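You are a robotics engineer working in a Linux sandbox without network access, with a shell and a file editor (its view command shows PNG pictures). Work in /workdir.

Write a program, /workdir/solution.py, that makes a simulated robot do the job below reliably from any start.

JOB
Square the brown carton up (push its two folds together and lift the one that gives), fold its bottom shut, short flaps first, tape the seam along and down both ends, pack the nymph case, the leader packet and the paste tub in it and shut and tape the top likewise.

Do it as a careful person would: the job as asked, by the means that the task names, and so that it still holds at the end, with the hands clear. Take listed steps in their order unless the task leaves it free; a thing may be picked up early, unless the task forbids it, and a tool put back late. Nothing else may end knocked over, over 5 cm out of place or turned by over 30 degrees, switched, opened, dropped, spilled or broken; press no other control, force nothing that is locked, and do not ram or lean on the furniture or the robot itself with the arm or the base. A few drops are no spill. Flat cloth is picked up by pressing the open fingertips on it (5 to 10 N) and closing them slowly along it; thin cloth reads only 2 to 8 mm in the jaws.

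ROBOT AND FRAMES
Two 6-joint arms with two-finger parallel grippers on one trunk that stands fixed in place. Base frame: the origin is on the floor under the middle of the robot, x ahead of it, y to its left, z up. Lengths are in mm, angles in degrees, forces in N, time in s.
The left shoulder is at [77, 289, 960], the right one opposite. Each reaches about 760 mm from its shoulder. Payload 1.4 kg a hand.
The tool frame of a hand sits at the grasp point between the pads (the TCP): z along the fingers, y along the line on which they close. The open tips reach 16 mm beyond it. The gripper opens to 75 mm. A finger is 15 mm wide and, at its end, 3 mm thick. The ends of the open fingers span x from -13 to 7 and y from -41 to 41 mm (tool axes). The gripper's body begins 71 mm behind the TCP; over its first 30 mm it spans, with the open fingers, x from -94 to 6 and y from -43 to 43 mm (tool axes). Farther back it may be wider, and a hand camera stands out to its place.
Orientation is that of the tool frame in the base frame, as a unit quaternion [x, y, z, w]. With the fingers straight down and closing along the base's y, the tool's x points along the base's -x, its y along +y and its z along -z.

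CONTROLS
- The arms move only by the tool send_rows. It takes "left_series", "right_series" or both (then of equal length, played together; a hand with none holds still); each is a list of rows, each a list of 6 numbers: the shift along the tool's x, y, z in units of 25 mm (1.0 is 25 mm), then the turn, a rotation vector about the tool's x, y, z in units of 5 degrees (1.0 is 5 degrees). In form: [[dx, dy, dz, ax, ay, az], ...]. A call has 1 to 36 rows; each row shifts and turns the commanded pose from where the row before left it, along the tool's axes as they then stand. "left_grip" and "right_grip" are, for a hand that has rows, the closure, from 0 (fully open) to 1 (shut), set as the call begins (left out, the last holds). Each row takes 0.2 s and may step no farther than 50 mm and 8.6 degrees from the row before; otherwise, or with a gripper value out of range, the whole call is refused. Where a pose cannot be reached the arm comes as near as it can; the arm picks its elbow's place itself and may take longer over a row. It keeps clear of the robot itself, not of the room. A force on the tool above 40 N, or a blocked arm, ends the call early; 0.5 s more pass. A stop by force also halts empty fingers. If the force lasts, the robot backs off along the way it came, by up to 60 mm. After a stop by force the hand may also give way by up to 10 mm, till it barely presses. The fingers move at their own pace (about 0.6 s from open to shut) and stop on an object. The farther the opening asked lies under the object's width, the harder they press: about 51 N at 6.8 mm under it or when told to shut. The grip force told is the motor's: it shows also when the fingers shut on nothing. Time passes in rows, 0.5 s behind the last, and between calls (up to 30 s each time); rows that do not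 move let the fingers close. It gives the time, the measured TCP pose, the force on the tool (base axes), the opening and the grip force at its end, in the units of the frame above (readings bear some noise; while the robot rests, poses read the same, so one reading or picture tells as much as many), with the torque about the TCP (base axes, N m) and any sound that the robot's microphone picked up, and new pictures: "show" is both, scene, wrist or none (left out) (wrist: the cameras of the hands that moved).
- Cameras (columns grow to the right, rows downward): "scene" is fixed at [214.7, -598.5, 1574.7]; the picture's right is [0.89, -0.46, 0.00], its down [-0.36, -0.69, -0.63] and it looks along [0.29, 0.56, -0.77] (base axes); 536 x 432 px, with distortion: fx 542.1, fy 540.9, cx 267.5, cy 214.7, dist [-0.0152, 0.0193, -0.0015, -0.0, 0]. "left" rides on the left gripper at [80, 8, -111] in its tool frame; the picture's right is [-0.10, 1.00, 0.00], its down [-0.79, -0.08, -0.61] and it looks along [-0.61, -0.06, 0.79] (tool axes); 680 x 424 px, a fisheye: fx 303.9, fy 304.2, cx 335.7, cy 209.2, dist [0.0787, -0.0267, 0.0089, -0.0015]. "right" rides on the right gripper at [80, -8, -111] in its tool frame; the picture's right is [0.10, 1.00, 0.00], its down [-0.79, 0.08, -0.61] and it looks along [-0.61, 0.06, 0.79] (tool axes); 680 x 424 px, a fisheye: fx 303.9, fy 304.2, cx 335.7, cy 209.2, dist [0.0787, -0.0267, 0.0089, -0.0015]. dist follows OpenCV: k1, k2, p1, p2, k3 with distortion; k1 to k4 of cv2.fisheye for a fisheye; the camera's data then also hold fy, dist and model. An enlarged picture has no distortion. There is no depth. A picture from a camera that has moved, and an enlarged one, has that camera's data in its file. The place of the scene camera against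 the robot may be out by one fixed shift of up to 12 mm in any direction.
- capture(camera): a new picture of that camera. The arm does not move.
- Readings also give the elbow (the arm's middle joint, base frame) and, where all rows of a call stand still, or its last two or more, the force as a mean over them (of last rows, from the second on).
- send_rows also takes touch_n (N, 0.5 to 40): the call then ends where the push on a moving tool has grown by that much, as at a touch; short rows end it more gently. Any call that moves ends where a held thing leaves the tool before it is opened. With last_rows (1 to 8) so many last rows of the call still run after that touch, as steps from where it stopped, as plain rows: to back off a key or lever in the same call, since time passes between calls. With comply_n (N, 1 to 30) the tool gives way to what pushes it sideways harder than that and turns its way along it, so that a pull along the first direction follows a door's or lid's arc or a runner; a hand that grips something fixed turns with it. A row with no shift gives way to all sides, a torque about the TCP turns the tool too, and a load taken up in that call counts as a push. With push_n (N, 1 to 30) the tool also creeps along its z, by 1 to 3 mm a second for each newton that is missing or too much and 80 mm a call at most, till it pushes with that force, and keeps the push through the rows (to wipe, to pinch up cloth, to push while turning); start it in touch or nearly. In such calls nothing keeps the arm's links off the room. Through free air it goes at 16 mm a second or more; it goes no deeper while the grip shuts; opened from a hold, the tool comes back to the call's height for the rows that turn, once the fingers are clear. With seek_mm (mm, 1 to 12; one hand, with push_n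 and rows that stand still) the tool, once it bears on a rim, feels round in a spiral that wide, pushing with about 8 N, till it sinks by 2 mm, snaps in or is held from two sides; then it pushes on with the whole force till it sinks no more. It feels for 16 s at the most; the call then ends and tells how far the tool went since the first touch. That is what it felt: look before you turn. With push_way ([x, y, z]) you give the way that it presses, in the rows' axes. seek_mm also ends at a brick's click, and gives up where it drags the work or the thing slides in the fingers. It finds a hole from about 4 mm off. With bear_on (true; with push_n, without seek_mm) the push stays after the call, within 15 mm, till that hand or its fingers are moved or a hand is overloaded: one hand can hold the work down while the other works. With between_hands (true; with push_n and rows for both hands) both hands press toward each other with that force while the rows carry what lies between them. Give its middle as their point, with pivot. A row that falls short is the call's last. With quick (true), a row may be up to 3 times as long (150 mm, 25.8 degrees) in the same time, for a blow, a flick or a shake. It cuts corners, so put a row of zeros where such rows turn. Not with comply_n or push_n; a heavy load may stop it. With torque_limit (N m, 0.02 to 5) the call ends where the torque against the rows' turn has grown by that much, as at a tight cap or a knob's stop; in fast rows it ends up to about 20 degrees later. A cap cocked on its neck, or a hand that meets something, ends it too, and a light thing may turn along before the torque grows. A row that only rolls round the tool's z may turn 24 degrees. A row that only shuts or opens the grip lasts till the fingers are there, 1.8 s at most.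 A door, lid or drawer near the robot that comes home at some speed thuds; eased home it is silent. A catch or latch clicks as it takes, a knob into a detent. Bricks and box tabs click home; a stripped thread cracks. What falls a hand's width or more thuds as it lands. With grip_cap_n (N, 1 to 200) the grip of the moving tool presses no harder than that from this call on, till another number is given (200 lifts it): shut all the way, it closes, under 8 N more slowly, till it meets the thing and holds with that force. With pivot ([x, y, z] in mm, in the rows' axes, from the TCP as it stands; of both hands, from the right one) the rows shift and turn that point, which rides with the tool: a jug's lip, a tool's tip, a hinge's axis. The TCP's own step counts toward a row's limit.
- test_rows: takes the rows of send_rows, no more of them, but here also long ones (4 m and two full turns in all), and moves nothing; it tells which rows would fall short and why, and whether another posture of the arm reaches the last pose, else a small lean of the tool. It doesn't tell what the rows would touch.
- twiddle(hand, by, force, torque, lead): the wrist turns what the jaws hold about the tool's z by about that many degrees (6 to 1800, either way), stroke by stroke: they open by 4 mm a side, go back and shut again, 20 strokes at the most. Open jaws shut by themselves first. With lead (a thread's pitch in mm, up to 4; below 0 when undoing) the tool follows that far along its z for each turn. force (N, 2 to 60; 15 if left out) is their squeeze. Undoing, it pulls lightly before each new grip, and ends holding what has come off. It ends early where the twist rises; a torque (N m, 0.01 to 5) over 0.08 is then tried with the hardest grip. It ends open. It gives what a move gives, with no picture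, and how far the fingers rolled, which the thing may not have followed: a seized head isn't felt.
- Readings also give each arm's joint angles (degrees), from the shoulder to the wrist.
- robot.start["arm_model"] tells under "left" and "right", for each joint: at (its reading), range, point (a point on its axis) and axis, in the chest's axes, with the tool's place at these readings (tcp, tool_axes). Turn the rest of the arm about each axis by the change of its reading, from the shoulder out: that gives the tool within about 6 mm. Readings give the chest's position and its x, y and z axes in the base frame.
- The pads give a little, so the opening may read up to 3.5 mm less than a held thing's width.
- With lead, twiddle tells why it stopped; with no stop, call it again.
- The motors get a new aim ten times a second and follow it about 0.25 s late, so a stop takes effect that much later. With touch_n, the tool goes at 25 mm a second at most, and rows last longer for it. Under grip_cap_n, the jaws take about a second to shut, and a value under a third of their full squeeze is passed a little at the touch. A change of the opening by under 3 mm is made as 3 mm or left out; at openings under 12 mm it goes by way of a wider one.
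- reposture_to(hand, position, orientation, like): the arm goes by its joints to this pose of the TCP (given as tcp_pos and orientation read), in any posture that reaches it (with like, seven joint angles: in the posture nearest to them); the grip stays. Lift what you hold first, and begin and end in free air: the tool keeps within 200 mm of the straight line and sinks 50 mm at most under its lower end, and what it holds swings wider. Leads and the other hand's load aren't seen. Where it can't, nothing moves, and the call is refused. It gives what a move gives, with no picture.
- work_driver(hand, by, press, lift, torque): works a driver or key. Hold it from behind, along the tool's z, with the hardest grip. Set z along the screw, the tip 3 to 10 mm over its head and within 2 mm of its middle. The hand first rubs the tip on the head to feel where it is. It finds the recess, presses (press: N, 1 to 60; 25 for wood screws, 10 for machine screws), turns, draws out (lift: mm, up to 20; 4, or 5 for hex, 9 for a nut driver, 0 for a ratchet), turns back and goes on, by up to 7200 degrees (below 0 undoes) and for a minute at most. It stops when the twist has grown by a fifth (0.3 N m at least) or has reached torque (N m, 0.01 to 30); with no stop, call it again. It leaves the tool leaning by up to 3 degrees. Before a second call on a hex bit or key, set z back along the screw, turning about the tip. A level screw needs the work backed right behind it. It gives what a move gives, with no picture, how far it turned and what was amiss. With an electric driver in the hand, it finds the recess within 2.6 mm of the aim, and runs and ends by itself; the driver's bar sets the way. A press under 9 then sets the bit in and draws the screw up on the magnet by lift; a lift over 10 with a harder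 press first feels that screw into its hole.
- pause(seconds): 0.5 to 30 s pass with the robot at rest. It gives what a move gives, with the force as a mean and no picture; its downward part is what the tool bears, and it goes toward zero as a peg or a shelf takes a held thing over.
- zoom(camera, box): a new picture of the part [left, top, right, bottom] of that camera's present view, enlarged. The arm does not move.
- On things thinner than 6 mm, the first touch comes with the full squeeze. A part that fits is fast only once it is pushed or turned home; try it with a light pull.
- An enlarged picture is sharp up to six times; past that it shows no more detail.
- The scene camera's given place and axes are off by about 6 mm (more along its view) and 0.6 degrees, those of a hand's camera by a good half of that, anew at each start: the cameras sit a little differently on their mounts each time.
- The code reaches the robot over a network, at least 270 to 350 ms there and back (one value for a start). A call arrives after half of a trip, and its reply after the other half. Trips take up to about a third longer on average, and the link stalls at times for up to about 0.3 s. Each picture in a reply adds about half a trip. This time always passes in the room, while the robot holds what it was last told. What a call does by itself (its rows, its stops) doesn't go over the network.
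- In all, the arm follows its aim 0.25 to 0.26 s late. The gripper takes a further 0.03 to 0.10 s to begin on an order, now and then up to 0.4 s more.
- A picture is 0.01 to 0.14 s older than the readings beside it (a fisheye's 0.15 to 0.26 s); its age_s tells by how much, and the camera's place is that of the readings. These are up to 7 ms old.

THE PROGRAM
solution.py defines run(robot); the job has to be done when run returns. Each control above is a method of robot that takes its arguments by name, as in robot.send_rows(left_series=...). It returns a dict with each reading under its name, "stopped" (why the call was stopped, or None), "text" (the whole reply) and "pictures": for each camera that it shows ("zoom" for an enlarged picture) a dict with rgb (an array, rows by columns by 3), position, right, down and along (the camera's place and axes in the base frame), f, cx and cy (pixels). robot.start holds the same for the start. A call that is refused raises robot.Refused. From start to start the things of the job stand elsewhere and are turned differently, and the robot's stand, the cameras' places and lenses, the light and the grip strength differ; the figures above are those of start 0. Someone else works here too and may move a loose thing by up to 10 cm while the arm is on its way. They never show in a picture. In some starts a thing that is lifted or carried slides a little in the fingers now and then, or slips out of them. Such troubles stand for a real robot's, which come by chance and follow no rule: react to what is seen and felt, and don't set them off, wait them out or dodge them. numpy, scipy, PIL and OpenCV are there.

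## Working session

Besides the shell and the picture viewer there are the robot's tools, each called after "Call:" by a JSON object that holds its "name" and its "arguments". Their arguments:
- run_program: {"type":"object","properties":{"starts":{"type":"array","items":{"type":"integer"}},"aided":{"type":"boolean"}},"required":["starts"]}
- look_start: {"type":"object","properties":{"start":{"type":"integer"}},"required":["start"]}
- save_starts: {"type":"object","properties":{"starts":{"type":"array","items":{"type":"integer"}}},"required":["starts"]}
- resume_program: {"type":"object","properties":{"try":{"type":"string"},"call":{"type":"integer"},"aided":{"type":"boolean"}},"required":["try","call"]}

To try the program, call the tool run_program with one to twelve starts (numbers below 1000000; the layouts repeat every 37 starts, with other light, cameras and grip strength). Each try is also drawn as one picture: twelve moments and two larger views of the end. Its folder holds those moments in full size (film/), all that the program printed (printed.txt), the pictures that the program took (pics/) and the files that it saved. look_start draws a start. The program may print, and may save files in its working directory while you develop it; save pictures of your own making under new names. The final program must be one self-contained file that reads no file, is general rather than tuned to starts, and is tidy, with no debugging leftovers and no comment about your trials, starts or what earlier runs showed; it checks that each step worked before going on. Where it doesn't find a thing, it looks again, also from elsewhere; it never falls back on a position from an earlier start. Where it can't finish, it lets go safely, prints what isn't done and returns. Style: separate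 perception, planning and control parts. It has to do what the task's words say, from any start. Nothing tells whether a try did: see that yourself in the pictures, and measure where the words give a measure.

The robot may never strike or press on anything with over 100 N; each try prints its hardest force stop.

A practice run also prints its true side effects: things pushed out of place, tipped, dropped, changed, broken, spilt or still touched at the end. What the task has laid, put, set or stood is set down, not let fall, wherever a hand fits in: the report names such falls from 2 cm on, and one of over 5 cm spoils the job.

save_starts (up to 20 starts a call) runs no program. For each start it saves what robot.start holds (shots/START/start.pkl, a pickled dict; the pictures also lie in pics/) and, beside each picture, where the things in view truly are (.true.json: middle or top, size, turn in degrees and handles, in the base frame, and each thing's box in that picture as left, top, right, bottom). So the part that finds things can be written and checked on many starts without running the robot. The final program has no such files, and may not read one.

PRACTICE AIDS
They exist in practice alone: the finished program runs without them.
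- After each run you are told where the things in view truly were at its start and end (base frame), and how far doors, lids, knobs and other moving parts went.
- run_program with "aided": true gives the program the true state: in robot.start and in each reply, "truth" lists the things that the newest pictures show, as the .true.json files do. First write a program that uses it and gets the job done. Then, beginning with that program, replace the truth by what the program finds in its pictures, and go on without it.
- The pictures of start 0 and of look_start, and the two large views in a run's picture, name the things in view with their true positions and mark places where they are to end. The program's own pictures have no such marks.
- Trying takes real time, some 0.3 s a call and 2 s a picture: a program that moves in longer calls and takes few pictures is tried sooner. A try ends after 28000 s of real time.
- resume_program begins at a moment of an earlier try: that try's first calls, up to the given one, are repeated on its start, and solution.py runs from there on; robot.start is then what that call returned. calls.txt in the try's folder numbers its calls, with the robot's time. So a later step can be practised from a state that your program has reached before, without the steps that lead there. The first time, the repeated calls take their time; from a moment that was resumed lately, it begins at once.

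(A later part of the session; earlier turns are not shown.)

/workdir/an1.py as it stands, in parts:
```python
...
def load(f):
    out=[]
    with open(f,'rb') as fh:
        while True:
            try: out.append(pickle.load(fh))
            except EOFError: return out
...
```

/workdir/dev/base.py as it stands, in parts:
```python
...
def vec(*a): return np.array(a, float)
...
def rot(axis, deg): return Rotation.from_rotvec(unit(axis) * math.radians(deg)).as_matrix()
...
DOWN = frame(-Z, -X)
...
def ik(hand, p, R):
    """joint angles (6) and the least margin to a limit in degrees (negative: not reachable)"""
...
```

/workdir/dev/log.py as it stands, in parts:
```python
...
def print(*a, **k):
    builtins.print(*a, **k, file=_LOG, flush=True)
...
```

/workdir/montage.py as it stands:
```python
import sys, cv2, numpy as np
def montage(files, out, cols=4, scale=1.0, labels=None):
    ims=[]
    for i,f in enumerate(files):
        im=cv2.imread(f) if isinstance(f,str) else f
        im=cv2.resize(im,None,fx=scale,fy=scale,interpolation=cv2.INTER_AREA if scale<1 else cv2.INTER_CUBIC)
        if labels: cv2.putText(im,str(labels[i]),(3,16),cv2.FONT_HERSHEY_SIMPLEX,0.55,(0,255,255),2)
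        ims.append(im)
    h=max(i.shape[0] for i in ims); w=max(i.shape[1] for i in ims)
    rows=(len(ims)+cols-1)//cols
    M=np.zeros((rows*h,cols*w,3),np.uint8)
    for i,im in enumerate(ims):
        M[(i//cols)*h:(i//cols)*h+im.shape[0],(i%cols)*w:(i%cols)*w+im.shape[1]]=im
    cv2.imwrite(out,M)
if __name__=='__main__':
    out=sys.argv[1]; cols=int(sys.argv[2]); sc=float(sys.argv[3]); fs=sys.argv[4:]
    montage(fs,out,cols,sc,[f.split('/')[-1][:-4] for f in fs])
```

View /workdir/view/m.png

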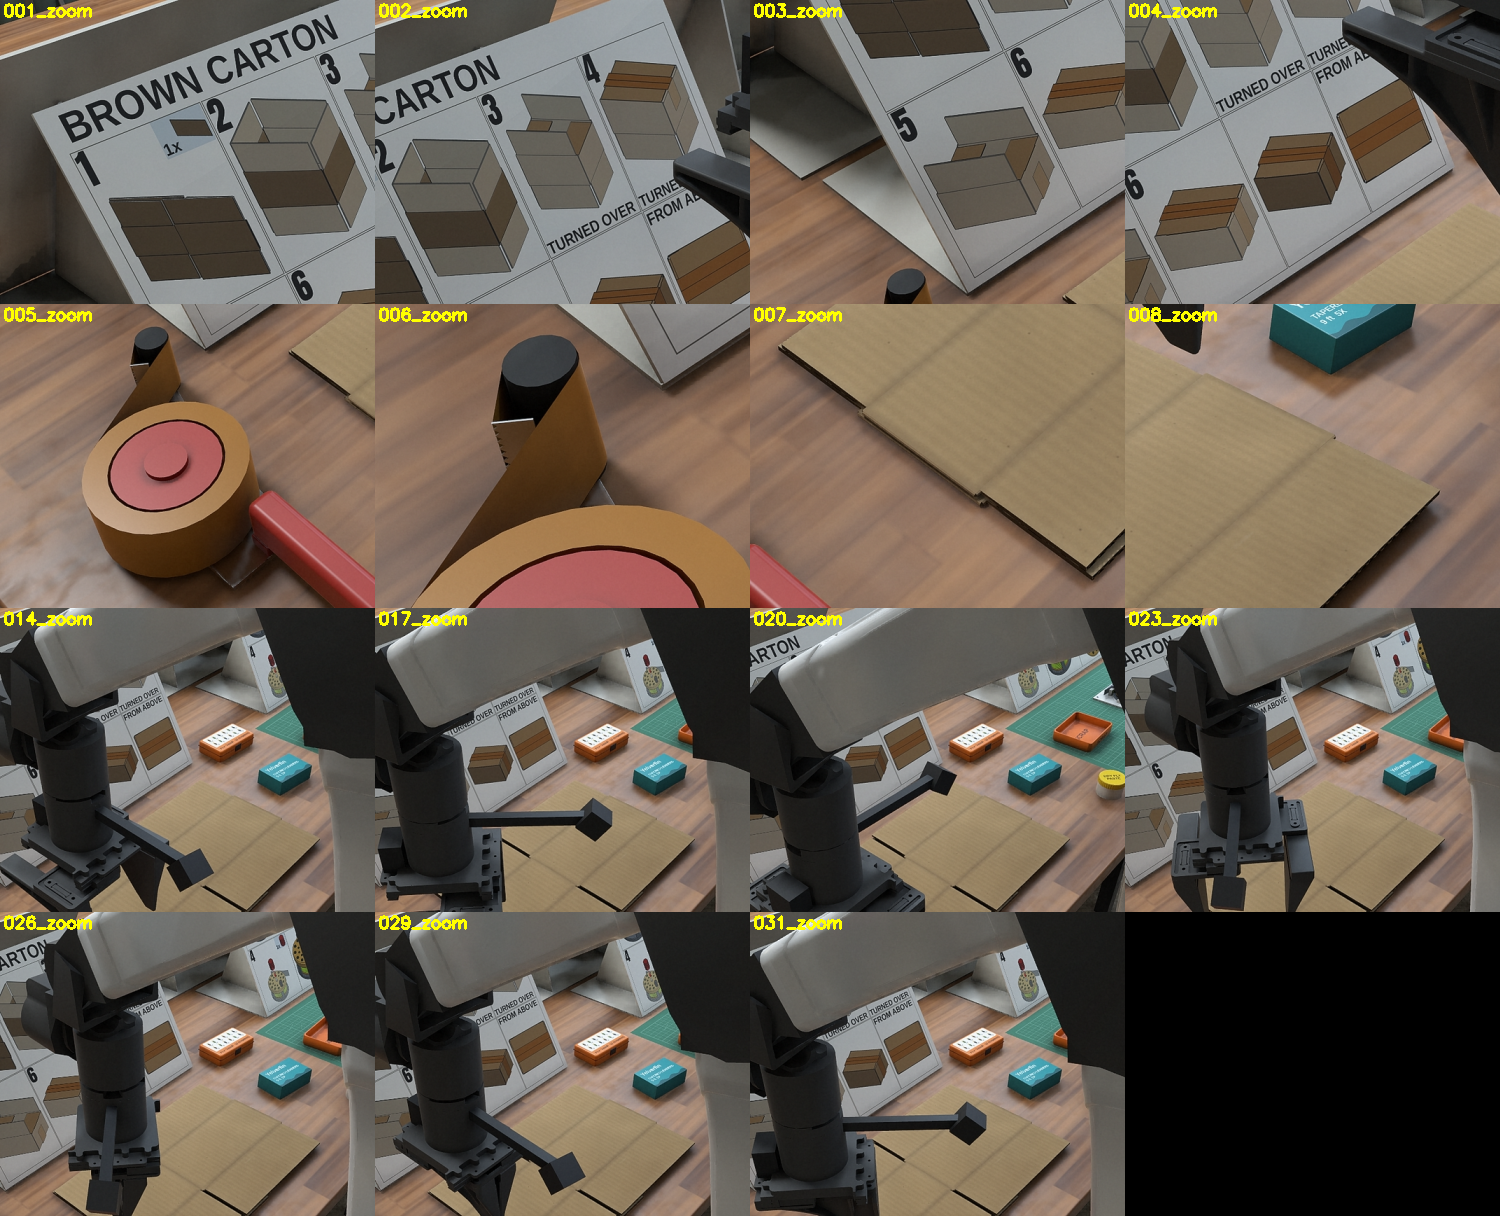

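```bash
cd /workdir; cat > layouts.py <<'EOF'
import json,glob,numpy as np
def layout(s):
    T={}
    for f in sorted(glob.glob(f'/workdir/shots/{s}/pics/*.true.json')):
        for t in json.load(open(f))['things']: T.setdefault(t['name'],t)
    return T
if __name__=='__main__':
  for s in range(37):
    T=layout(s)
    def f(n):
        if n not in T: return '       -      '
        t=T[n]; return '%4d,%4d,%4d'%(t['centre'][0],t['centre'][1],t.get('yaw',0))
    print('%2d'%s,'|'.join(f(n) for n in ('brown carton','red tape gun','nymph case','leader packet','paste tub','scrap tray','carton leaflet')))
EOF
python3 layouts.py
```

```text
 0        -      | 554, 315,   0| 622,-329,-147| 481,-345,  33| 418,-247, 153| 560,-455, -87|       -      
 1  502, 208, -94|       -      | 491,-242,-171| 419,-133, -95| 541,-152, 124| 510,-355, -87|       -      
 2  435, 130, -90|       -      | 590,-235, -94| 450,-216, -98| 334,-270,-135| 460,-405, -87|       -      
 3  372, 325, -79| 422, 532,   2| 582, -89,  87| 324,  -5,  12| 255, -86,-126| 410,-255, -87| 631, 235, -92
 4  385, 180, -90|       -      | 525,-198, -67| 388,-249,-156| 273,-220,  48| 410,-355, -87| 649, 110, -90
 5  465, 113, -76|       -      | 674,-245,-110| 564,-214, 142| 338,-233, 150| 510,-355, -87|       -      
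 6  491, 254,-121|       -      | 537,-120, -77| 392,-150,-120| 579,  73, -80| 510,-255, -87|       -      
 7        -      | 376, 464,   4| 559,-158, 158| 422,-140,-155| 310,-161,-160| 410,-305, -87|       -      
 8        -      |       -      | 421, -62,  90| 382,-199, -83| 514, -43,-161|       -      |       -      
 9        -      |       -      | 596,-183, 109| 492,-209, -32| 303,-208, 107| 460,-355, -87|       -      
10        -      | 454, 415,   0| 603,-208, 153| 381,-120, 108| 294,-128,-130| 460,-355, -87| 699, 110, -90
11  390, 297, -80|       -      | 524,   7,  94| 388,-159,  59| 369, -15, 108| 510,-255, -87|       -      
12  407, 189, -79| 506, 401,   0| 347,-264, 180| 440,-130, 142| 287,-144, 120| 460,-355, -87| 673,  98, -93
13  416, 159,-113| 557, 429,  -3| 320,-122,  40| 552,-203, 116| 322,-240, 146|       -      | 681,  74, -88
14  427, 113, -83| 467, 383, -11| 611,-216,  90| 507,-206,-164| 393,-212,-110| 460,-405, -87|       -      
15        -      |       -      | 559,-139,-163| 442,-168,  12| 422, -41, -67| 510,-305, -87|       -      
16  435, 180, -90|       -      | 541,-203,  88| 449,-127, 157| 350,-242,  60|       -      |       -      
17  389,  40,  87|       -      | 508,-248, -73| 371,-201,  71| 310,-293,-174| 460,-405, -87|       -      
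18  380, 105, -86| 536, 331,   4| 532,-246,-132| 309,-317, -77| 360,-214, 132| 460,-455, -87| 699,  10, -90
19  535, 130, -90| 554, 365,   0| 444,-172,-100| 559,-257,  84| 560,-153, 114| 560,-405, -87|       -      
20  435, 180, -90|       -      | 571,-183,-118| 448,-245, -86| 355,-228,  38| 460,-355, -87|       -      
21  431, 277, -80|       -      | 686,-155, -20| 506,-136, -39| 448,  11, 132|       -      |       -      
22        -      |       -      | 711,-124, 111| 546, -87,-126| 410, -60,  59|       -      |       -      
23  370, 237,-100|       -      | 349, -96, -26| 498,-118, -70| 239, -94, 105| 410,-305, -87|       -      
24  485, 230, -90|       -      | 506,-148,  86| 334, -43,  86| 403, -85,  93| 510,-305, -87|       -      
25        -      |       -      | 605,-185, 170| 456,-186,  73| 334,-205, -86| 460,-355, -87|       -      
26  416, 115, -83|       -      | 660,-217,  66| 418,-204,  77| 337,-246,  31| 460,-355, -87| 690, 105, -90
27        -      | 423, 398,  -2| 601,-276,  -4| 323,-280, 175| 276,-178, 169|       -      |       -      
28  406, 268, -98|       -      | 614,-108, 177| 477, -77,-111| 321,-198,  85| 460,-305, -87|       -      
29  457, 123,-110|       -      | 619,-238,  62| 348,-236,  14| 327,-136,  88| 460,-405, -87| 695,  71, -91
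30  408, 226,-102|       -      | 622,-141, 160| 410,-138, -64| 302, -34, -75| 460,-305, -87|       -      
31  472, 224, -97|       -      | 737,-190,-146| 566,-130,-159| 610,  -4,  34|       -      |       -      
32        -      |       -      | 661,-189, -12| 516,-173,-162| 396, -75,-129| 460,-305, -87|       -      
33  546, 252, -99|       -      | 676,-117,  23| 494,-115, -86| 417, -92, 114| 560,-305, -87|       -      
34  517, 253, -88|       -      | 733,-157,-100| 545, -88,  62| 456, -47, -73|       -      |       -      
35  456, 203, -78|       -      | 584,-111, -35| 456,-172,-152| 592,-225,-179|       -      |       -      
36        -      |       -      | 711,-206, -44| 480,-164, 118| 412, -42, -14|       -      |       -      
```

```bash
cd /workdir; cat > k1.py <<'EOF'
import sys; sys.path.insert(0,'dev')
from base import *
def gunR(phi,al):
    t=rot(Z,phi)@X; a=math.radians(al)
    u=-(math.cos(a)*t+math.sin(a)*Z); v=-math.sin(a)*t+math.cos(a)*Z
    return np.column_stack([u,v,np.cross(u,v)])
def hand(c,phi,s,z,al,lam,gu=-200):
    G=gunR(phi,al); p=vec(c[0],c[1],z)+s*(rot(Z,phi)@X)
    return p+G@vec(gu,33.5,-3), G@rot(Y,-lam)@DOWN
def path(H): return [(-130,H-45,90),(-112,H-45,88),(-105,H+12,88),(-40,H+12,75),(40,H+12,55),(105,H+12,45),(112,H-50,45),(125,H-50,70)]
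if __name__=='__main__':
  for H in (826,893):
    print('H',H)
    for lam in (0,15,30,45,55):
        for phi in (0,15,30,45,60):
            row=[]
            for c in [(350,0),(350,100),(350,200),(420,0),(420,100),(420,200),(490,0),(490,100),(490,200)]:
                m=min(ik('left',*hand(c,phi,s,z,al,lam))[1] for s,z,al in path(H))
                row.append(m)
            print(lam,phi,' '.join('%5.0f'%m for m in row))
EOF
python3 k1.py
```

```text
H 826
0 0   -62   -62   -80   -62   -62  -102   -62   -62  -171
0 15   -62   -68  -141   -62   -62   -62   -62   -62   -62
0 30   -62   -62  -163   -62   -62   -62   -62   -62   -62
0 45   -62   -62   -87   -62   -62   -62   -62   -62   -62
0 60   -62   -62   -62   -62   -62   -62   -62   -62   -62
15 0   -48   -34   -56   -60  -100  -121  -136  -170  -190
15 15   -61   -52   -43   -59   -46   -64   -60   -62  -127
15 30   -59   -62   -53   -62   -61   -47   -62   -59   -45
15 45   -52   -62   -60   -56   -61   -62   -59   -62   -61
15 60   -46   -54   -56   -50   -53   -61   -53   -56   -60
30 0   -69   -72   -82  -139  -141  -150  -209  -210  -219
30 15   -56   -45   -45   -51   -75  -104  -121  -143  -169
30 30   -60   -61   -47   -62   -55   -42   -57   -53  -102
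30 45   -60   -58   -61   -58   -62   -58   -57   -62   -53
30 60   -52   -61   -59   -54   -58   -61   -55   -58   -62
45 0  -119  -109  -113  -186  -177  -181  -254  -246  -249
45 15   -55   -55   -75  -116  -122  -140  -184  -190  -206
45 30   -56   -60   -45   -62   -54   -87   -99  -119  -150
45 45   -59   -59   -62   -57   -58   -57   -62   -62   -79
45 60   -61   -55   -57   -62   -56   -54   -60   -57   -61
55 0  -147  -133  -133  -213  -200  -200  -280  -268  -268
55 15   -83   -83   -97  -150  -150  -163  -217  -217  -229
55 30   -56   -59   -51   -74   -88  -114  -141  -154  -178
55 45   -53   -55   -61   -60   -58   -57   -58   -77  -114
55 60   -58   -49   -52   -58   -56   -54   -60   -60   -61
H 893
0 0   -62   -62   -87   -62   -62  -100   -62   -62  -170
0 15   -62   -62   -62   -62   -62   -62   -62   -62   -62
0 30   -62   -62   -62   -62   -62   -62   -62   -62   -62
0 45   -62   -62   -62   -62   -62   -62   -62   -62   -62
0 60   -62   -62   -62   -62   -62   -62   -62   -62   -62
15 0   -48   -46   -64   -77  -114  -131  -152  -183  -199
15 15   -61   -52   -50   -59   -46   -80   -60   -79  -141
15 30   -59   -62   -53   -62   -61   -47   -62   -59   -45
15 45   -52   -62   -60   -56   -61   -62   -59   -62   -61
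15 60   -46   -54   -56   -50   -53   -61   -53   -56   -60
30 0   -89   -90   -99  -157  -157  -166  -225  -225  -233
30 15   -56   -45   -58   -72   -95  -121  -140  -160  -185
30 30   -60   -61   -47   -62   -55   -62   -57   -75  -121
30 45   -60   -58   -61   -58   -62   -58   -57   -62   -53
30 60   -52   -61   -59   -54   -58   -61   -55   -58   -62
45 0  -139  -130  -133  -205  -196  -199  -271  -263  -266
45 15   -72   -78   -96  -138  -143  -159  -204  -209  -224
45 30   -56   -60   -50   -62   -78  -109  -122  -141  -170
45 45   -59   -59   -62   -57   -58   -57   -62   -62  -102
45 60   -61   -55   -57   -62   -56   -54   -60   -57   -61
55 0  -168  -154  -154  -233  -220  -219  -298  -286  -286
55 15  -107  -106  -119  -172  -171  -183  -237  -237  -248
55 30   -56   -59   -76   -99  -112  -136  -164  -175  -198
55 45   -53   -55   -61   -60   -58   -80   -78  -102  -137
55 60   -58   -49   -52   -58   -56   -54   -60   -60   -65
```

```bash
cd /workdir; cat > k2.py <<'EOF'
from k1 import *
def hand2(c,phi,s,z,al,lam,flip,under,gu=-200):
    G=gunR(phi,al); p=vec(c[0],c[1],z)+s*(rot(Z,phi)@X)
    R=rot(Y,-lam)@DOWN
    if flip: R=R@rot(Z,180)
    if under: R=rot(X,180)@R
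    return p+G@vec(gu,33.5,-3), G@R
if __name__=='__main__':
 for h in ('left','right'):
  for flip in (0,1):
   for under in (0,1):
    for lam in (-30,-15,0,15,30,45,60):
        for phi in range(-180,180,15):
            row=[]
            for c in [(350,0),(350,100),(350,200),(420,0),(420,100),(420,200),(490,0),(490,100),(490,200)]:
                m=min(ik(h,*hand2(c,phi,s,z,al,lam,flip,under))[1] for H in (826,893) for s,z,al in path(H))
                row.append(m)
            if sum(m>3 for m in row)>=3: print(h,'flip',flip,'under',under,lam,phi,' '.join('%4.0f'%m for m in row))
EOF
python3 k2.py
```

```text
left flip 1 under 0 0 15   10   -3   -5   18    5    1  -45  -41  -52
left flip 1 under 0 0 30   18    1   -4   23    8   -1   21   18   -2
left flip 1 under 0 0 45   16    9   -4   25   16    2   28   23   14
left flip 1 under 0 0 60    6    8    2   14   16   10   24   25   21
left flip 1 under 0 0 75   -4   -1    6    5    6   12   13   15   20
left flip 1 under 0 0 90  -11  -10   -3   -3   -3    3    5    5   10
left flip 1 under 0 15 30   23   13  -20   23    5  -64  -39  -56 -113
left flip 1 under 0 15 45   32   19   10   33   21   12   33   23  -18
left flip 1 under 0 15 60   29   27   15   43   31   19   45   33   23
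left flip 1 under 0 15 75   14   17   21   29   30   27   39   44   33
left flip 1 under 0 15 90   -2    3   13   11   15   23   14   30   36
left flip 1 under 0 15 105  -25   -6    3  -28   -1    9  -48   12   21
left flip 1 under 0 30 45   28   20  -26   27   -5  -63  -34  -62 -113
left flip 1 under 0 30 60   36   24   14   37   27   18   37   25  -25
left flip 1 under 0 30 75   27   30   21   32   34   25    7   37   28
left flip 1 under 0 30 90   -0   19   24  -15   29   31  -39   28   36
left flip 1 under 0 30 105  -53    5   21  -69    9   24  -94  -19   34
left flip 1 under 0 45 60   25   11  -32   13   -5  -52  -23  -53 -101
left flip 1 under 0 45 75   -3   26    2  -22   27    5  -50    9  -19
left flip 1 under 0 45 90  -40   13   18  -60    5   28  -89  -26   24
left flip 1 under 1 0 -150    6   -5  -17    7   -5  -18    9   -1   -9
left flip 1 under 1 0 -135   16    4   -7   17    5   -6   19    7   -3
left flip 1 under 1 0 -120   16   11    1   24   15    3   29   18    6
left flip 1 under 1 0 -105    8    3    5   21   16   12   25   24   17
left flip 1 under 1 0 -90    6   -3   -3    5    8    8  -21   22   22
left flip 1 under 1 15 -150   29   12   -3   34   12   -5   35   16   -1
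left flip 1 under 1 15 -135   31   23    9   40   27    9   46   35   15
left flip 1 under 1 15 -120   21   22   18   29   31   22   36   41   31
left flip 1 under 1 15 -105    2   15   17    4   22   26   -9   29   35
left flip 1 under 1 15 -90  -96    7   12  -81   14   18  -89   -0   25
left flip 1 under 1 15 -75 -191  -90    9 -189  -79   12 -186  -85    4
left flip 1 under 1 30 -165   29   12    2    2    4  -18  -54  -54  -75
left flip 1 under 1 30 -150   34   28   14   44   26    8   -5   -1  -19
left flip 1 under 1 30 -135   26   26   24   33   35   25   38   44   27
left flip 1 under 1 30 -120   -6   21   22    4   27   30   -1   34   38
left flip 1 under 1 30 -105  -93  -10   20  -86    7   24  -90   -0   29
left flip 1 under 1 45 -150   27   22    9   -8    3   -8  -60  -50  -58
left flip 1 under 1 45 -135   -5   19   21   12   26   17  -22  -11  -19
left flip 1 under 1 45 -120  -80  -12    9  -75    7   28  -78    9   18
right flip 1 under 0 -15 135  -14   -6    3   -8    2   11   -2   10   20
right flip 1 under 0 -15 150  -21   -5    8  -18   -1   13  -13    2   17
right flip 1 under 0 0 105    9  -15 -112   22  -27 -122   25  -45 -138
right flip 1 under 0 0 120   17   23  -46   24   27  -52   29   27  -66
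right flip 1 under 0 0 135   17   26   25   18   31   22   20   34   10
right flip 1 under 0 0 150    7   20   35    7   20   35   10   22   25
right flip 1 under 0 0 165   -2    9   22   -1   10   23    2   12  -29
right flip 1 under 0 15 120   22  -11 -105   29  -13 -106   37  -24 -116
right flip 1 under 0 15 135   31   32  -27   41   39  -27   46   47  -36
right flip 1 under 0 15 150   31   44   44   35   46   32   35   23  -17
right flip 1 under 0 15 165   16   36   36   16   30  -12   -7  -27  -65
right flip 1 under 0 30 135   27   -9  -99   34   -2  -93   34   -7  -97
right flip 1 under 0 30 150   35   36  -11   44   19  -24   -8  -32  -72
right flip 1 under 1 -15 -45  -15   -7    1   -9    2   10   -3    8   20
right flip 1 under 1 -15 -30  -19   -6    7  -14   -2   11   -9    2   14
right flip 1 under 1 0 -75   -4   -1  -26    4    6  -39   12   14  -59
right flip 1 under 1 0 -60    5    7   12   14   15   20   23   24    1
right flip 1 under 1 0 -45   15   17   22   25   26   31   27   36   43
right flip 1 under 1 0 -30   17   26   34   22   28   38   24   11  -18
right flip 1 under 1 0 -15    9   23   28   17    4  -32  -43  -61  -93
right flip 1 under 1 15 -75   12   15  -69   28   13  -78   38   -8  -95
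right flip 1 under 1 15 -60   28   33   -8   43   40  -19   45   40  -39
right flip 1 under 1 15 -45   32   45   41   32   44   27   32   38    5
right flip 1 under 1 15 -30   22   33   44   22   22   -4  -36  -42  -66
right flip 1 under 1 30 -75   26  -28 -116   35  -41 -126   10  -62 -143
right flip 1 under 1 30 -60   35   19  -61   36    6  -73   37  -17  -93
right flip 1 under 1 30 -45   27   38  -15   27   36  -29  -31  -26  -51
```

```bash
cd /workdir
python3 montage.py view/m.png 3 1.3 runs/004_start2/pics/*zoom.png runs/005_start2/pics/*zoom.png
```

```text
(no output)
```

View /workdir/view/m.png

```text
read_image /workdir/view/m.png failed: ret.returncode=1, ret.stderr=b'convert: the picture is 2652x4420 pixels; each side may be at most 4096\n'
```

```bash
cd /workdir; python3 montage.py view/m.png 4 0.55 runs/004_start2/pics/*zoom.png runs/005_start2/pics/*zoom.png
```

```text
(no output)
```

View /workdir/view/m.png

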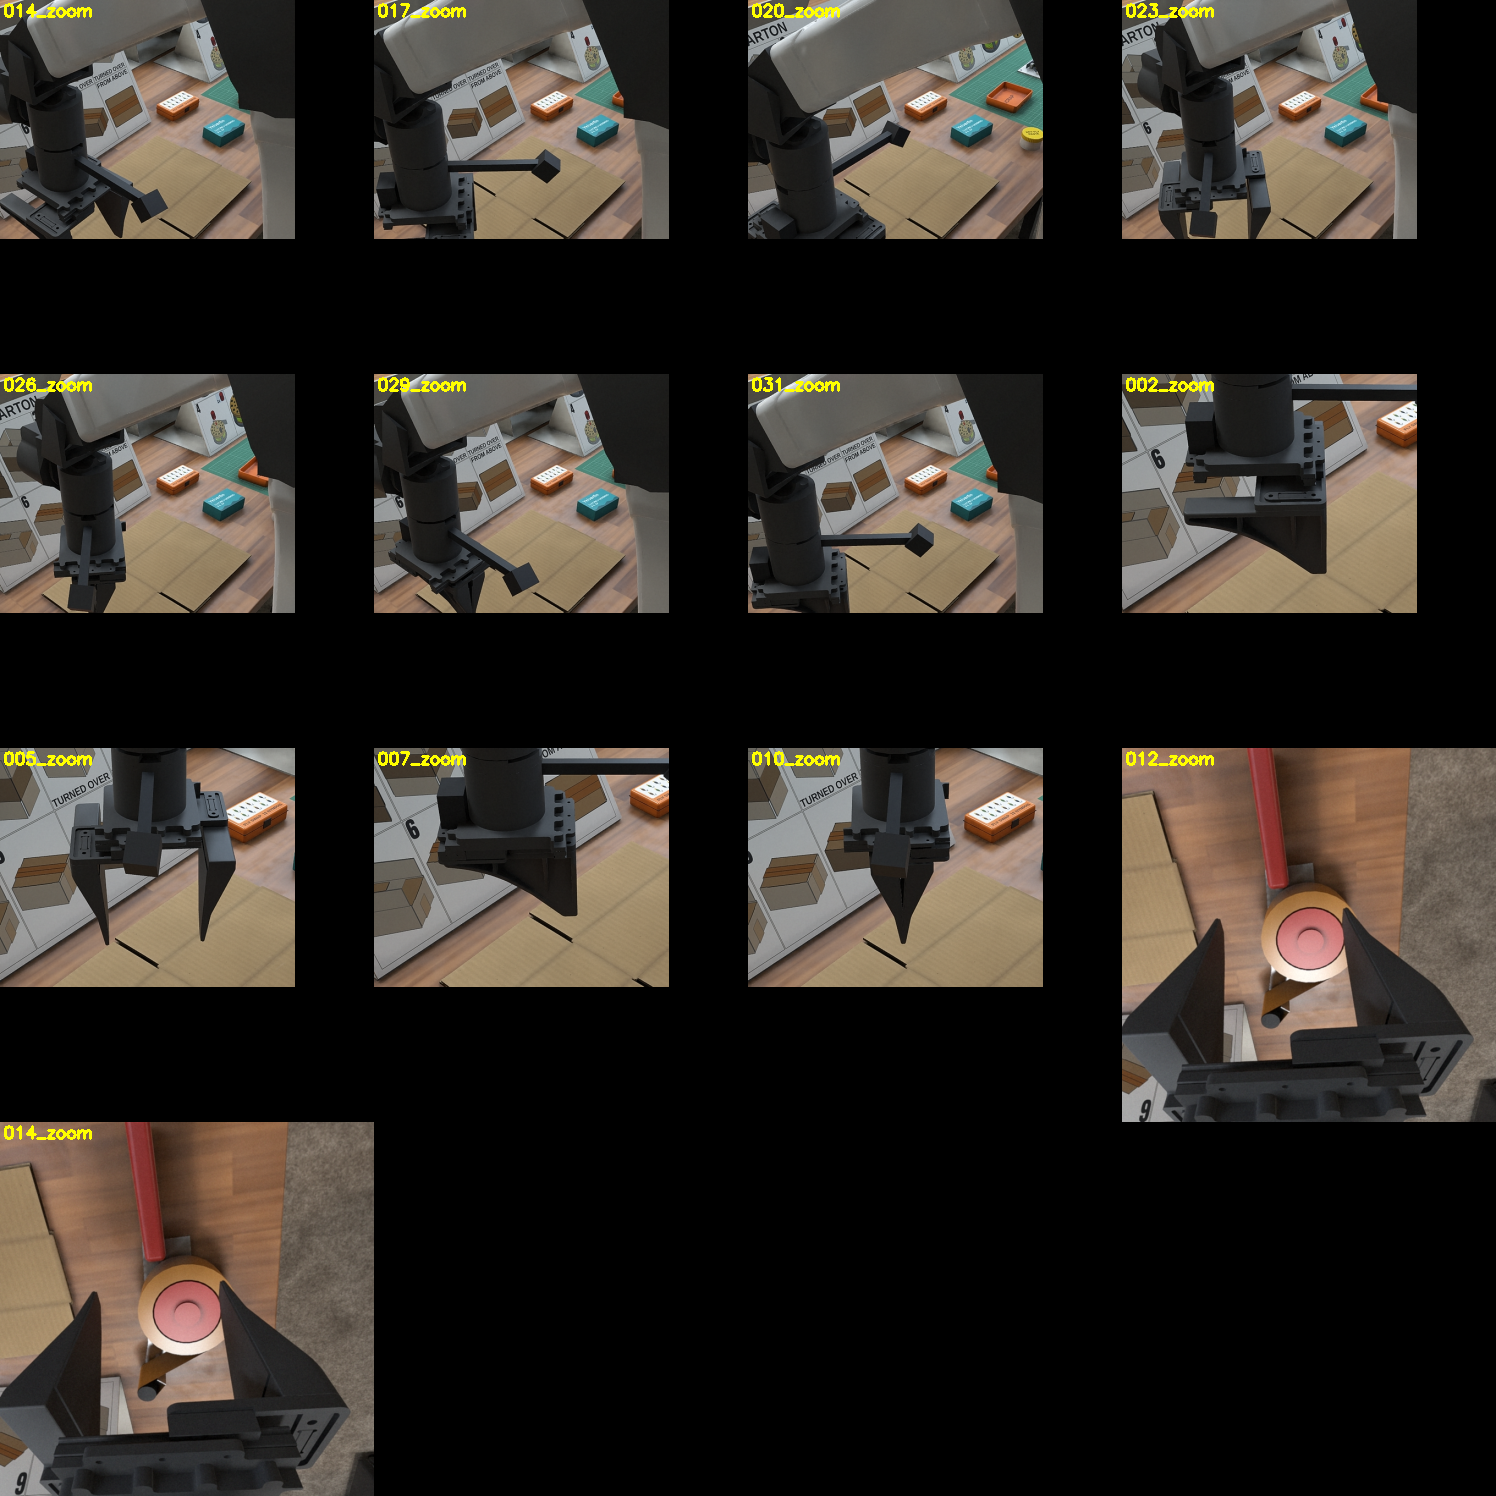

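```bash
cd /workdir; mkdir -p old; cp -r dev old/dev1; cat > dev/geo.py <<'EOF'
import math

import cv2
import numpy as np
from scipy.optimize import least_squares
from scipy.spatial.transform import Rotation

# ---------------------------------------------------------------- geometry
# Poses are 4 x 4 matrices; lengths are in mm and angles in degrees.

X, Y, Z = np.eye(3)
HANDS = ('left', 'right')
SIDE = {'left': 1.0, 'right': -1.0}


def vec(*a):
    return np.array(a, float)


def unit(v):
    return np.asarray(v, float) / np.linalg.norm(v)


def sin(deg):
    return math.sin(math.radians(deg))


def cos(deg):
    return math.cos(math.radians(deg))


def wrap(deg, period=360.0):
    return (deg + period / 2) % period - period / 2


def heading(v):
    return math.degrees(math.atan2(v[1], v[0]))


def from_rotvec(v):
    return Rotation.from_rotvec(np.radians(v)).as_matrix()


def rotvec(R):
    return np.degrees(Rotation.from_matrix(R[:3, :3]).as_rotvec())


def rot(axis, deg):
    return from_rotvec(unit(axis) * deg)


def frame(z, x):
    """The orientation with this z axis whose x axis lies nearest to the given one."""
    z = unit(z)
    x = unit(x - z * (x @ z))
    return np.column_stack([x, np.cross(z, x), z])


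def pose(p=(0, 0, 0), R=np.eye(3)):
    T = np.eye(4)
    T[:3, :3], T[:3, 3] = R, p
    return T


def pos(T):
    return T[:3, 3].copy()


def inv(T):
    return pose(-T[:3, :3].T @ T[:3, 3], T[:3, :3].T)


def apply(T, points):
    return np.asarray(points, float) @ T[:3, :3].T + T[:3, 3]


def shifted(T, v):
    return pose(pos(T) + v, T[:3, :3])


def placed(x, y, z, yaw):
    return pose((x, y, z), rot(Z, yaw))


def blend(A, B, t):
    turn = rotvec(A[:3, :3].T @ B[:3, :3])
    return pose(pos(A) + t * (pos(B) - pos(A)), A[:3, :3] @ from_rotvec(t * turn))


def gap(A, B):
    """Distance and angle between two poses."""
    return np.linalg.norm(pos(A) - pos(B)), np.linalg.norm(rotvec(A[:3, :3].T @ B[:3, :3]))


DOWN = frame(-Z, -X)
TIP = 16.0


def tip_at(p, R):
    """The tool pose that puts the fingertips at p."""
    return pose(p - TIP * R[:, 2], R)


def tip_of(T):
    return apply(T, (0, 0, TIP))


# ---------------------------------------------------------------- arm model

LIMITS = np.array([[-148, 173], [-88, 118], [2, 175], [-88, 88], [2, 178], [-118, 118]], float)
STIFFNESS = vec(300, 300, 300, 38, 13, 10)      # N m per radian
UPPER_ARM, FOREARM = 264.0, math.hypot(245, 60)
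WRIST = vec(-44.0, 0, -166.3)                    # in the tool frame


def shoulder(hand):
    return vec(60, 300 * SIDE[hand], 960)


def joints(hand, T):
    """Joint angles for a tool pose, and the margin to the limits (below 0: out of reach)."""
    s = SIDE[hand]
    w = apply(T, WRIST) - shoulder(hand)
    azimuth = heading(w)
    R = rot(Z, -azimuth) @ T[:3, :3]
    yaw = math.degrees(math.asin(np.clip(R[1, 2], -1, 1)))
    pitch = wrap(math.degrees(math.atan2(-R[2, 2], R[0, 2])) - 90) + 90
    r = math.hypot(w[0], w[1]) - 20 - 74 * cos(pitch)
    h = w[2] + 74 * sin(pitch)
    d, a, b = math.hypot(r, h), UPPER_ARM, FOREARM
    elbow = math.acos(np.clip((a * a + b * b - d * d) / (2 * a * b), -1, 1))
    lift = math.atan2(h, r) + math.acos(np.clip((a * a + d * d - b * b) / (2 * a * d), -1, 1))
    q2 = 90 - math.degrees(lift)
    q3 = 180 - math.degrees(elbow - math.atan2(60, 245))
    roll = heading((rot(Y, pitch) @ rot(Z, yaw) @ frame(X, -Z)).T @ R[:, 0])
    q = vec(-s * azimuth, q2, q3, pitch - q2 - q3 + 90, 90 + s * yaw, -s * roll)
    return q, min(np.min(q - LIMITS[:, 0]), np.min(LIMITS[:, 1] - q), a + b - d)


def forward(hand, q):
    """Tool pose for these joint angles, and the joints' centres from shoulder to wrist."""
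    s = SIDE[hand]
    R = rot(Z, -s * q[0])
    points = [shoulder(hand) + R @ vec(20, 0, 0)]
    for angle, link in ((q[1], (0, 0, 264)), (q[2] - 90, (245, 0, 60)), (q[3], (74, 0, 0))):
        R = R @ rot(Y, angle)
        points.append(points[-1] + R @ vec(*link))
    R = R @ rot(Z, s * (q[4] - 90)) @ rot(X, -s * q[5]) @ frame(X, -Z)
    return pose(points[-1] - R @ WRIST, R), points


def pressing(hand, T, push, at=None):
    """The command with which the soft arm stands at T and pushes with that force at a point."""
    q, _ = joints(hand, T)
    here = forward(hand, q)[0]
    point = apply(inv(T), tip_of(T) if at is None else at)
    torque = np.zeros(6)
    for i in range(6):
        moved = forward(hand, q + 0.01 * np.eye(6)[i])[0]
        torque[i] = (apply(moved, point) - apply(here, point)) @ push / 1000 / math.radians(0.01)
    return forward(hand, q + np.degrees(torque / STIFFNESS))[0] @ inv(here) @ T

EOF
cat > dev/rig.py <<'EOF'
# ---------------------------------------------------------------- control: moving the arms

class Rig:
    """Moves the arms along paths of absolute poses and keeps track of what they were told."""

    def __init__(self, robot):
        self.robot = robot
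        self.last = robot.start
        self.aim = {h: self.pose(h) for h in HANDS}

    def pose(self, hand):
        R = Rotation.from_quat(self.last[hand + '_orientation']).as_matrix()
        return pose(self.last[hand + '_tcp_pos'], R)

    def force(self, hand):
        return vec(*self.last[hand + '_force'])

    def width(self, hand):
        return self.last[hand + '_gripper_width']

    def send(self, paths, grips=None, **options):
        """Plays one row for each pose; returns why it stopped, if it did."""
        args = {h + '_grip': float(g) for h, g in (grips or {}).items()}
        for hand, path in paths.items():
            steps = [inv(A) @ B for A, B in zip([self.aim[hand]] + path, path)]
            args[hand + '_series'] = [np.r_[pos(S) / 25, rotvec(S) / 5].tolist() for S in steps]
        lag = {h: pos(self.pose(h)) - pos(self.aim[h]) for h in paths}
        self.last = self.robot.send_rows(**args, **options)
        for hand, path in paths.items():
            if self.last['stopped']:
                path = [self.aim[hand]] + path
                fine = [blend(A, B, t) for A, B in zip(path, path[1:]) for t in np.linspace(0, 1, 11)]
                here = shifted(self.pose(hand), -lag[hand])
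                self.aim[hand] = min(fine, key=lambda T: np.hypot(*gap(T, here)))
            else:
                self.aim[hand] = path[-1]
        trace(self, paths)  #DEV
        return self.last['stopped']

    def follow(self, paths, grips=None, step=35.0, turn=8.0, **options):
        """Moves the hands together through their lists of poses."""
        rows = {h: [] for h in paths}
        before = {h: self.aim[h] for h in paths}
        for k in range(max(map(len, paths.values()))):
            goal = {h: path[min(k, len(path) - 1)] for h, path in paths.items()}
            gaps = [gap(before[h], goal[h]) for h in paths]
            n = max(1, math.ceil(max(max(d / step, a / turn) for d, a in gaps)))
            for h in paths:
                rows[h] += [blend(before[h], goal[h], (i + 1) / n) for i in range(n)]
            before = goal
        count = len(next(iter(rows.values())))
        show = options.pop('show', 'none')
        for i in range(0, count, 36):
            part = {h: r[i:i + 36] for h, r in rows.items()}
            stopped = self.send(part, grips, show=show if i + 36 >= count else 'none', **options)
            if stopped:
                return stopped
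        return None

    def move(self, goals, grips=None, **options):
        return self.follow({h: [T] for h, T in goals.items()}, grips, **options)

    def go(self, hand, *path, grip=None, **options):
        return self.follow({hand: list(path)}, None if grip is None else {hand: grip}, **options)

    def nudge(self, hand, v, **options):
        return self.go(hand, shifted(self.aim[hand], v), **options)

    def corrected(self, hand, T):
        """The command that should bring the hand to T, given how it now stands off its command."""
        here, aim = self.pose(hand), self.aim[hand]
        return pose(pos(T) + pos(aim) - pos(here), T[:3, :3] @ here[:3, :3].T @ aim[:3, :3])

    def settle(self, goals, within=2.0, tries=2):
        """Takes out the sag of the soft joints, by the readings."""
        for _ in range(tries):
            off = [h for h, T in goals.items() if np.hypot(*gap(self.pose(h), T)) > within]
            if off:
                self.move({h: blend(self.aim[h], self.corrected(h, goals[h]), 0.9) for h in off})

    def touch(self, hand, v, newtons=3.0):
        """Moves by v at most, till the hand meets something."""
        return bool(self.nudge(hand, v, step=10, touch_n=newtons))

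    def grip(self, hand, closure, **options):
        self.send({hand: [self.aim[hand]]}, {hand: closure}, **options)
        return self.width(hand)

EOF
cat > dev/log.py <<'EOF'
import builtins, pickle
np.set_printoptions(precision=1, suppress=True, linewidth=200)
_LOG = open('log.txt', 'w')
_HIST = open('hist.pkl', 'wb')
def log(*a):
    builtins.print(*a, file=_LOG, flush=True)
def I(v): return ','.join(str(int(round(x))) for x in v)
_N = [0]
def trace(g, hands):
    _N[0] += 1
    r = g.last
    pickle.dump(dict(aim=dict(g.aim), r={k: v for k, v in r.items() if k != 'pictures'}), _HIST); _HIST.flush()
    s = ''
    for h in hands:
        P, A = g.pose(h), g.aim[h]
        s += f" {h[0]} {I(pos(P))} d{I(pos(P)-pos(A))} r{I(rotvec(P@inv(A)))} F{I(g.force(h))} w{g.width(h):.0f} m{joints(h,A)[1]:.0f}"
    st = str(r['stopped'] or '')
    if 'changed by as much' in st: st = 'touch'
    extra = [l for l in r['text'].split('\n') if any(k in l for k in ('sound', 'heard', 'fell short', 'falls short'))]
    log(f"#{_N[0]} t{r['clock']:.0f}{s} {st[:90]} {' '.join(extra)[:150]}")
def truth(r):
    return {t['name'].replace('brown carton', 'c').replace(' flap', '').replace('bottom', 'b').replace('top', 't'): t for t in r.get('truth', [])}
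def tr(r, tag=''):
    T = truth(r); s = []
    f = lambda n: (f"{T[n]['now']:.0f}" if n in T else '-')
    s.append('walls ' + '/'.join(f('c ' + w + ' wall') for w in ('left', 'right', 'back')))
    for e in 'bt': s.append(e + ' l/r/f/b ' + '/'.join(f(f'c {w} {e}') for w in ('left', 'right', 'front', 'back')))
    for n in ('c', 'red tape gun'):
        if n in T: t = T[n]; s.append(f"{n[-3:]}={I(t['centre'])} y{t['yaw']:.0f} t{t.get('tilt')}")
    for n in T:
        if 'tape' in n and n != 'red tape gun': s.append(str(T[n]))
    log('   T', tag, ' | '.join(s))
    return T
def snap(g, tag='', cam='scene'):
    r = g.robot.capture(camera=cam); return tr(r, tag)
EOF
cat > clear.py <<'EOF'
"""offline clearance model"""
import sys; sys.path.insert(0,'/workdir/dev')
from geo import *
np.set_printoptions(precision=1, suppress=True, linewidth=200)
def boxpts(lo,hi,d=12):
    ax=[np.linspace(a,b,max(2,int((b-a)/d)+1)) for a,b in zip(lo,hi)]
    G=np.stack(np.meshgrid(*ax,indexing='ij'),-1).reshape(-1,3)
    on=((G==lo)|(G==hi)).any(1); return G[on]
def handpts(opening=0,tips=True):
    P=[]
    for z,x0,th in [(16,-10,3),(6,-18,5),(-4,-27,8),(-14,-38,11),(-24,-50,14),(-34,-64,17),(-44,-94,20),(-56,-94,22),(-70,-94,22)]:
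        if not tips and z>-10: continue
        for x in np.linspace(x0,6,max(2,int((6-x0)/12)+1)):
            for s in (-1,1): P+= [(x,s*(opening/2+th),z,0),(x,s*opening/2,z,0)]
    P+=[(*p,0) for p in boxpts(vec(-94,-43,-101),vec(6,43,-71),15)]
    P+=[(-44,0,z,32) for z in (-115,-135,-155)]+[(-44,0,-170,42)]
    P+=[(x,0,-113,6) for x in range(-10,80,10)]+[(82,0,-113,16)]
    return np.array(P,float)
def armpts(hand,T,opening=0,tips=True):
    H=handpts(opening,tips); q,m=joints(hand,T); pts=forward(hand,q)[1]
    A=[np.c_[apply(T,H[:,:3]),H[:,3]]]
    for a,b,r in ((pts[0],pts[1],38),(pts[1],pts[2],36),(pts[2],pts[3],42)):
        n=int(np.linalg.norm(b-a)/25)+1
        A.append(np.c_[np.linspace(a,b,n),np.full(n,r)])
    return np.vstack(A)
def boxdist(P,B,half):
    q=np.abs(apply(inv(B),P[:,:3]))-half
    return (np.linalg.norm(np.maximum(q,0),axis=1)+np.minimum(q.max(1),0)-P[:,3]).min()
def pp(A,B):
    return (np.linalg.norm(A[:,None,:3]-B[None,:,:3],axis=2)-A[:,None,3]-B[None,:,3]).min()
def panels(C,short=0,long=0,lower=True):
    """C: centre of the walls, x along seam, z toward the working end"""
    out={}
    for s in (-1,1):
        out['end%d'%s]=(C@pose((s*99,0,0)),vec(2,70,42))
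        out['side%d'%s]=(C@pose((0,s*69,0)),vec(100,2,46))
        out['short%d'%s]=(C@pose((s*98,0,42),rot(Y,-s*short))@pose((0,0,35)),vec(2,66,35))
        out['long%d'%s]=(C@pose((0,s*68,46),rot(X,s*long))@pose((0,0,35)),vec(96,2,35))
    return out
def gunpts():
    P=[(u,33.5,w,11) for u in range(-285,-175,12) for w in (-8,4)]
    P+=[(-107.5+48*cos(a),60+48*sin(a),w,6) for a in range(0,360,15) for w in (-20,0,20)]
    P+=[(0,0,w,12) for w in (-17,0,17)]+[(u,20,-27,3) for u in range(-170,0,15)]
    return np.array(P,float)
def tf(T,P): return np.c_[apply(T,P[:,:3]),P[:,3]]
def aimR(az,lean,xaz):
    """fingers lean by `lean` from straight down toward azimuth az; camera side toward azimuth xaz"""
    return rot(rot(Z,az)@-Y,lean)@rot(Z,xaz-180)@DOWN
EOF
cat > k3.py <<'EOF'
from clear import *
import itertools
# short and long flap folding: search constant hand orientations (in the carton frame)
def fold_tip(kind,s,th,r=50,off=0):
    if kind=='short': h=vec(s*98,off,42); n=vec(-s,0,0)
    else: h=vec(off,s*68,46); n=vec(0,-s,0)
    d=cos(th)*Z+sin(th)*n; o=sin(th)*Z-cos(th)*n
    return h+r*d+5*o
def score(hand,kind,s,Rl,off,spots,phi,ths):
    m=99;c=99
    for (x,y,z) in spots:
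        C=placed(x,y,z,phi)
        for th in ths:
            T=C@tip_at(fold_tip(kind,s,th,off=off),Rl); m=min(m,joints(hand,T)[1])
    C=placed(*spots[0],phi)
    for th in ths:
        T=C@tip_at(fold_tip(kind,s,th,off=off),Rl); P=armpts(hand,T,tips=False)
        B=panels(C,short=th if kind=='short' else 85,long=0 if kind=='short' else th)
        c=min(c,min(boxdist(P,*b) for k,b in B.items() if k!=kind+str(s)), boxdist(P,*B[kind+str(s)])+8)
        L=tf(inv(C),P); ax=0 if kind=='short' else 1
        c=min(c,(s*L[:,ax]-L[:,3]).min()+3)
    return m,c
phi=float(sys.argv[1])
spots=[(x,50,z) for x in (400,470) for z in (846,780)]
for hand,kind,s in (('right','short',-1),('left','short',1),('right','long',-1),('left','long',1)):
    res=[]
    ths=(-5,45,90,128) if kind=='short' else (-5,45,90)
    for off in (-30,0,30) if kind=='short' else (-50,0):
      for az in range(0,360,30):
        for lean in (15,30,45):
            for xaz in range(0,360,45):
                Rl=aimR(az,lean,xaz)
                if joints(hand,placed(*spots[2],phi)@tip_at(fold_tip(kind,s,45,off=off),Rl))[1]<5: continue
                m,c=score(hand,kind,s,Rl,off,spots,phi,ths); res.append((min(m,c*1.5),m,c,off,az,lean,xaz))
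    res.sort(reverse=True); print(hand,kind)
    for r in res[:6]: print('  m%.0f c%.0f off%d az%d lean%d xaz%d'%r[1:])
EOF
time python3 k3.py 40
```

```text
right short
  m19 c10 off30 az330 lean15 xaz90
  m25 c10 off-30 az30 lean15 xaz270
  m13 c7 off-30 az60 lean15 xaz270
  m13 c7 off30 az300 lean15 xaz90
  m42 c5 off30 az30 lean45 xaz180
  m48 c5 off-30 az330 lean45 xaz180
left short
  m21 c-121 off30 az240 lean45 xaz225
  m25 c-121 off30 az240 lean45 xaz180
  m16 c-122 off0 az240 lean45 xaz225
  m20 c-122 off0 az240 lean45 xaz180
  m20 c-122 off30 az240 lean45 xaz135
  m19 c-122 off30 az240 lean30 xaz225
right long
  m53 c10 off-50 az30 lean45 xaz180
  m47 c10 off0 az30 lean45 xaz180
  m6 c9 off-50 az60 lean45 xaz135
  m3 c16 off-50 az60 lean45 xaz180
  m13 c1 off-50 az60 lean45 xaz225
  m29 c1 off-50 az30 lean30 xaz180
left long
  m38 c21 off-50 az270 lean30 xaz180
  m44 c21 off0 az270 lean30 xaz180
  m39 c18 off-50 az300 lean30 xaz180
  m41 c18 off0 az300 lean30 xaz180
  m25 c19 off0 az300 lean45 xaz180
  m23 c16 off-50 az300 lean45 xaz180
real	0m4.230s
user	0m4.256s
sys	0m0.072s
```

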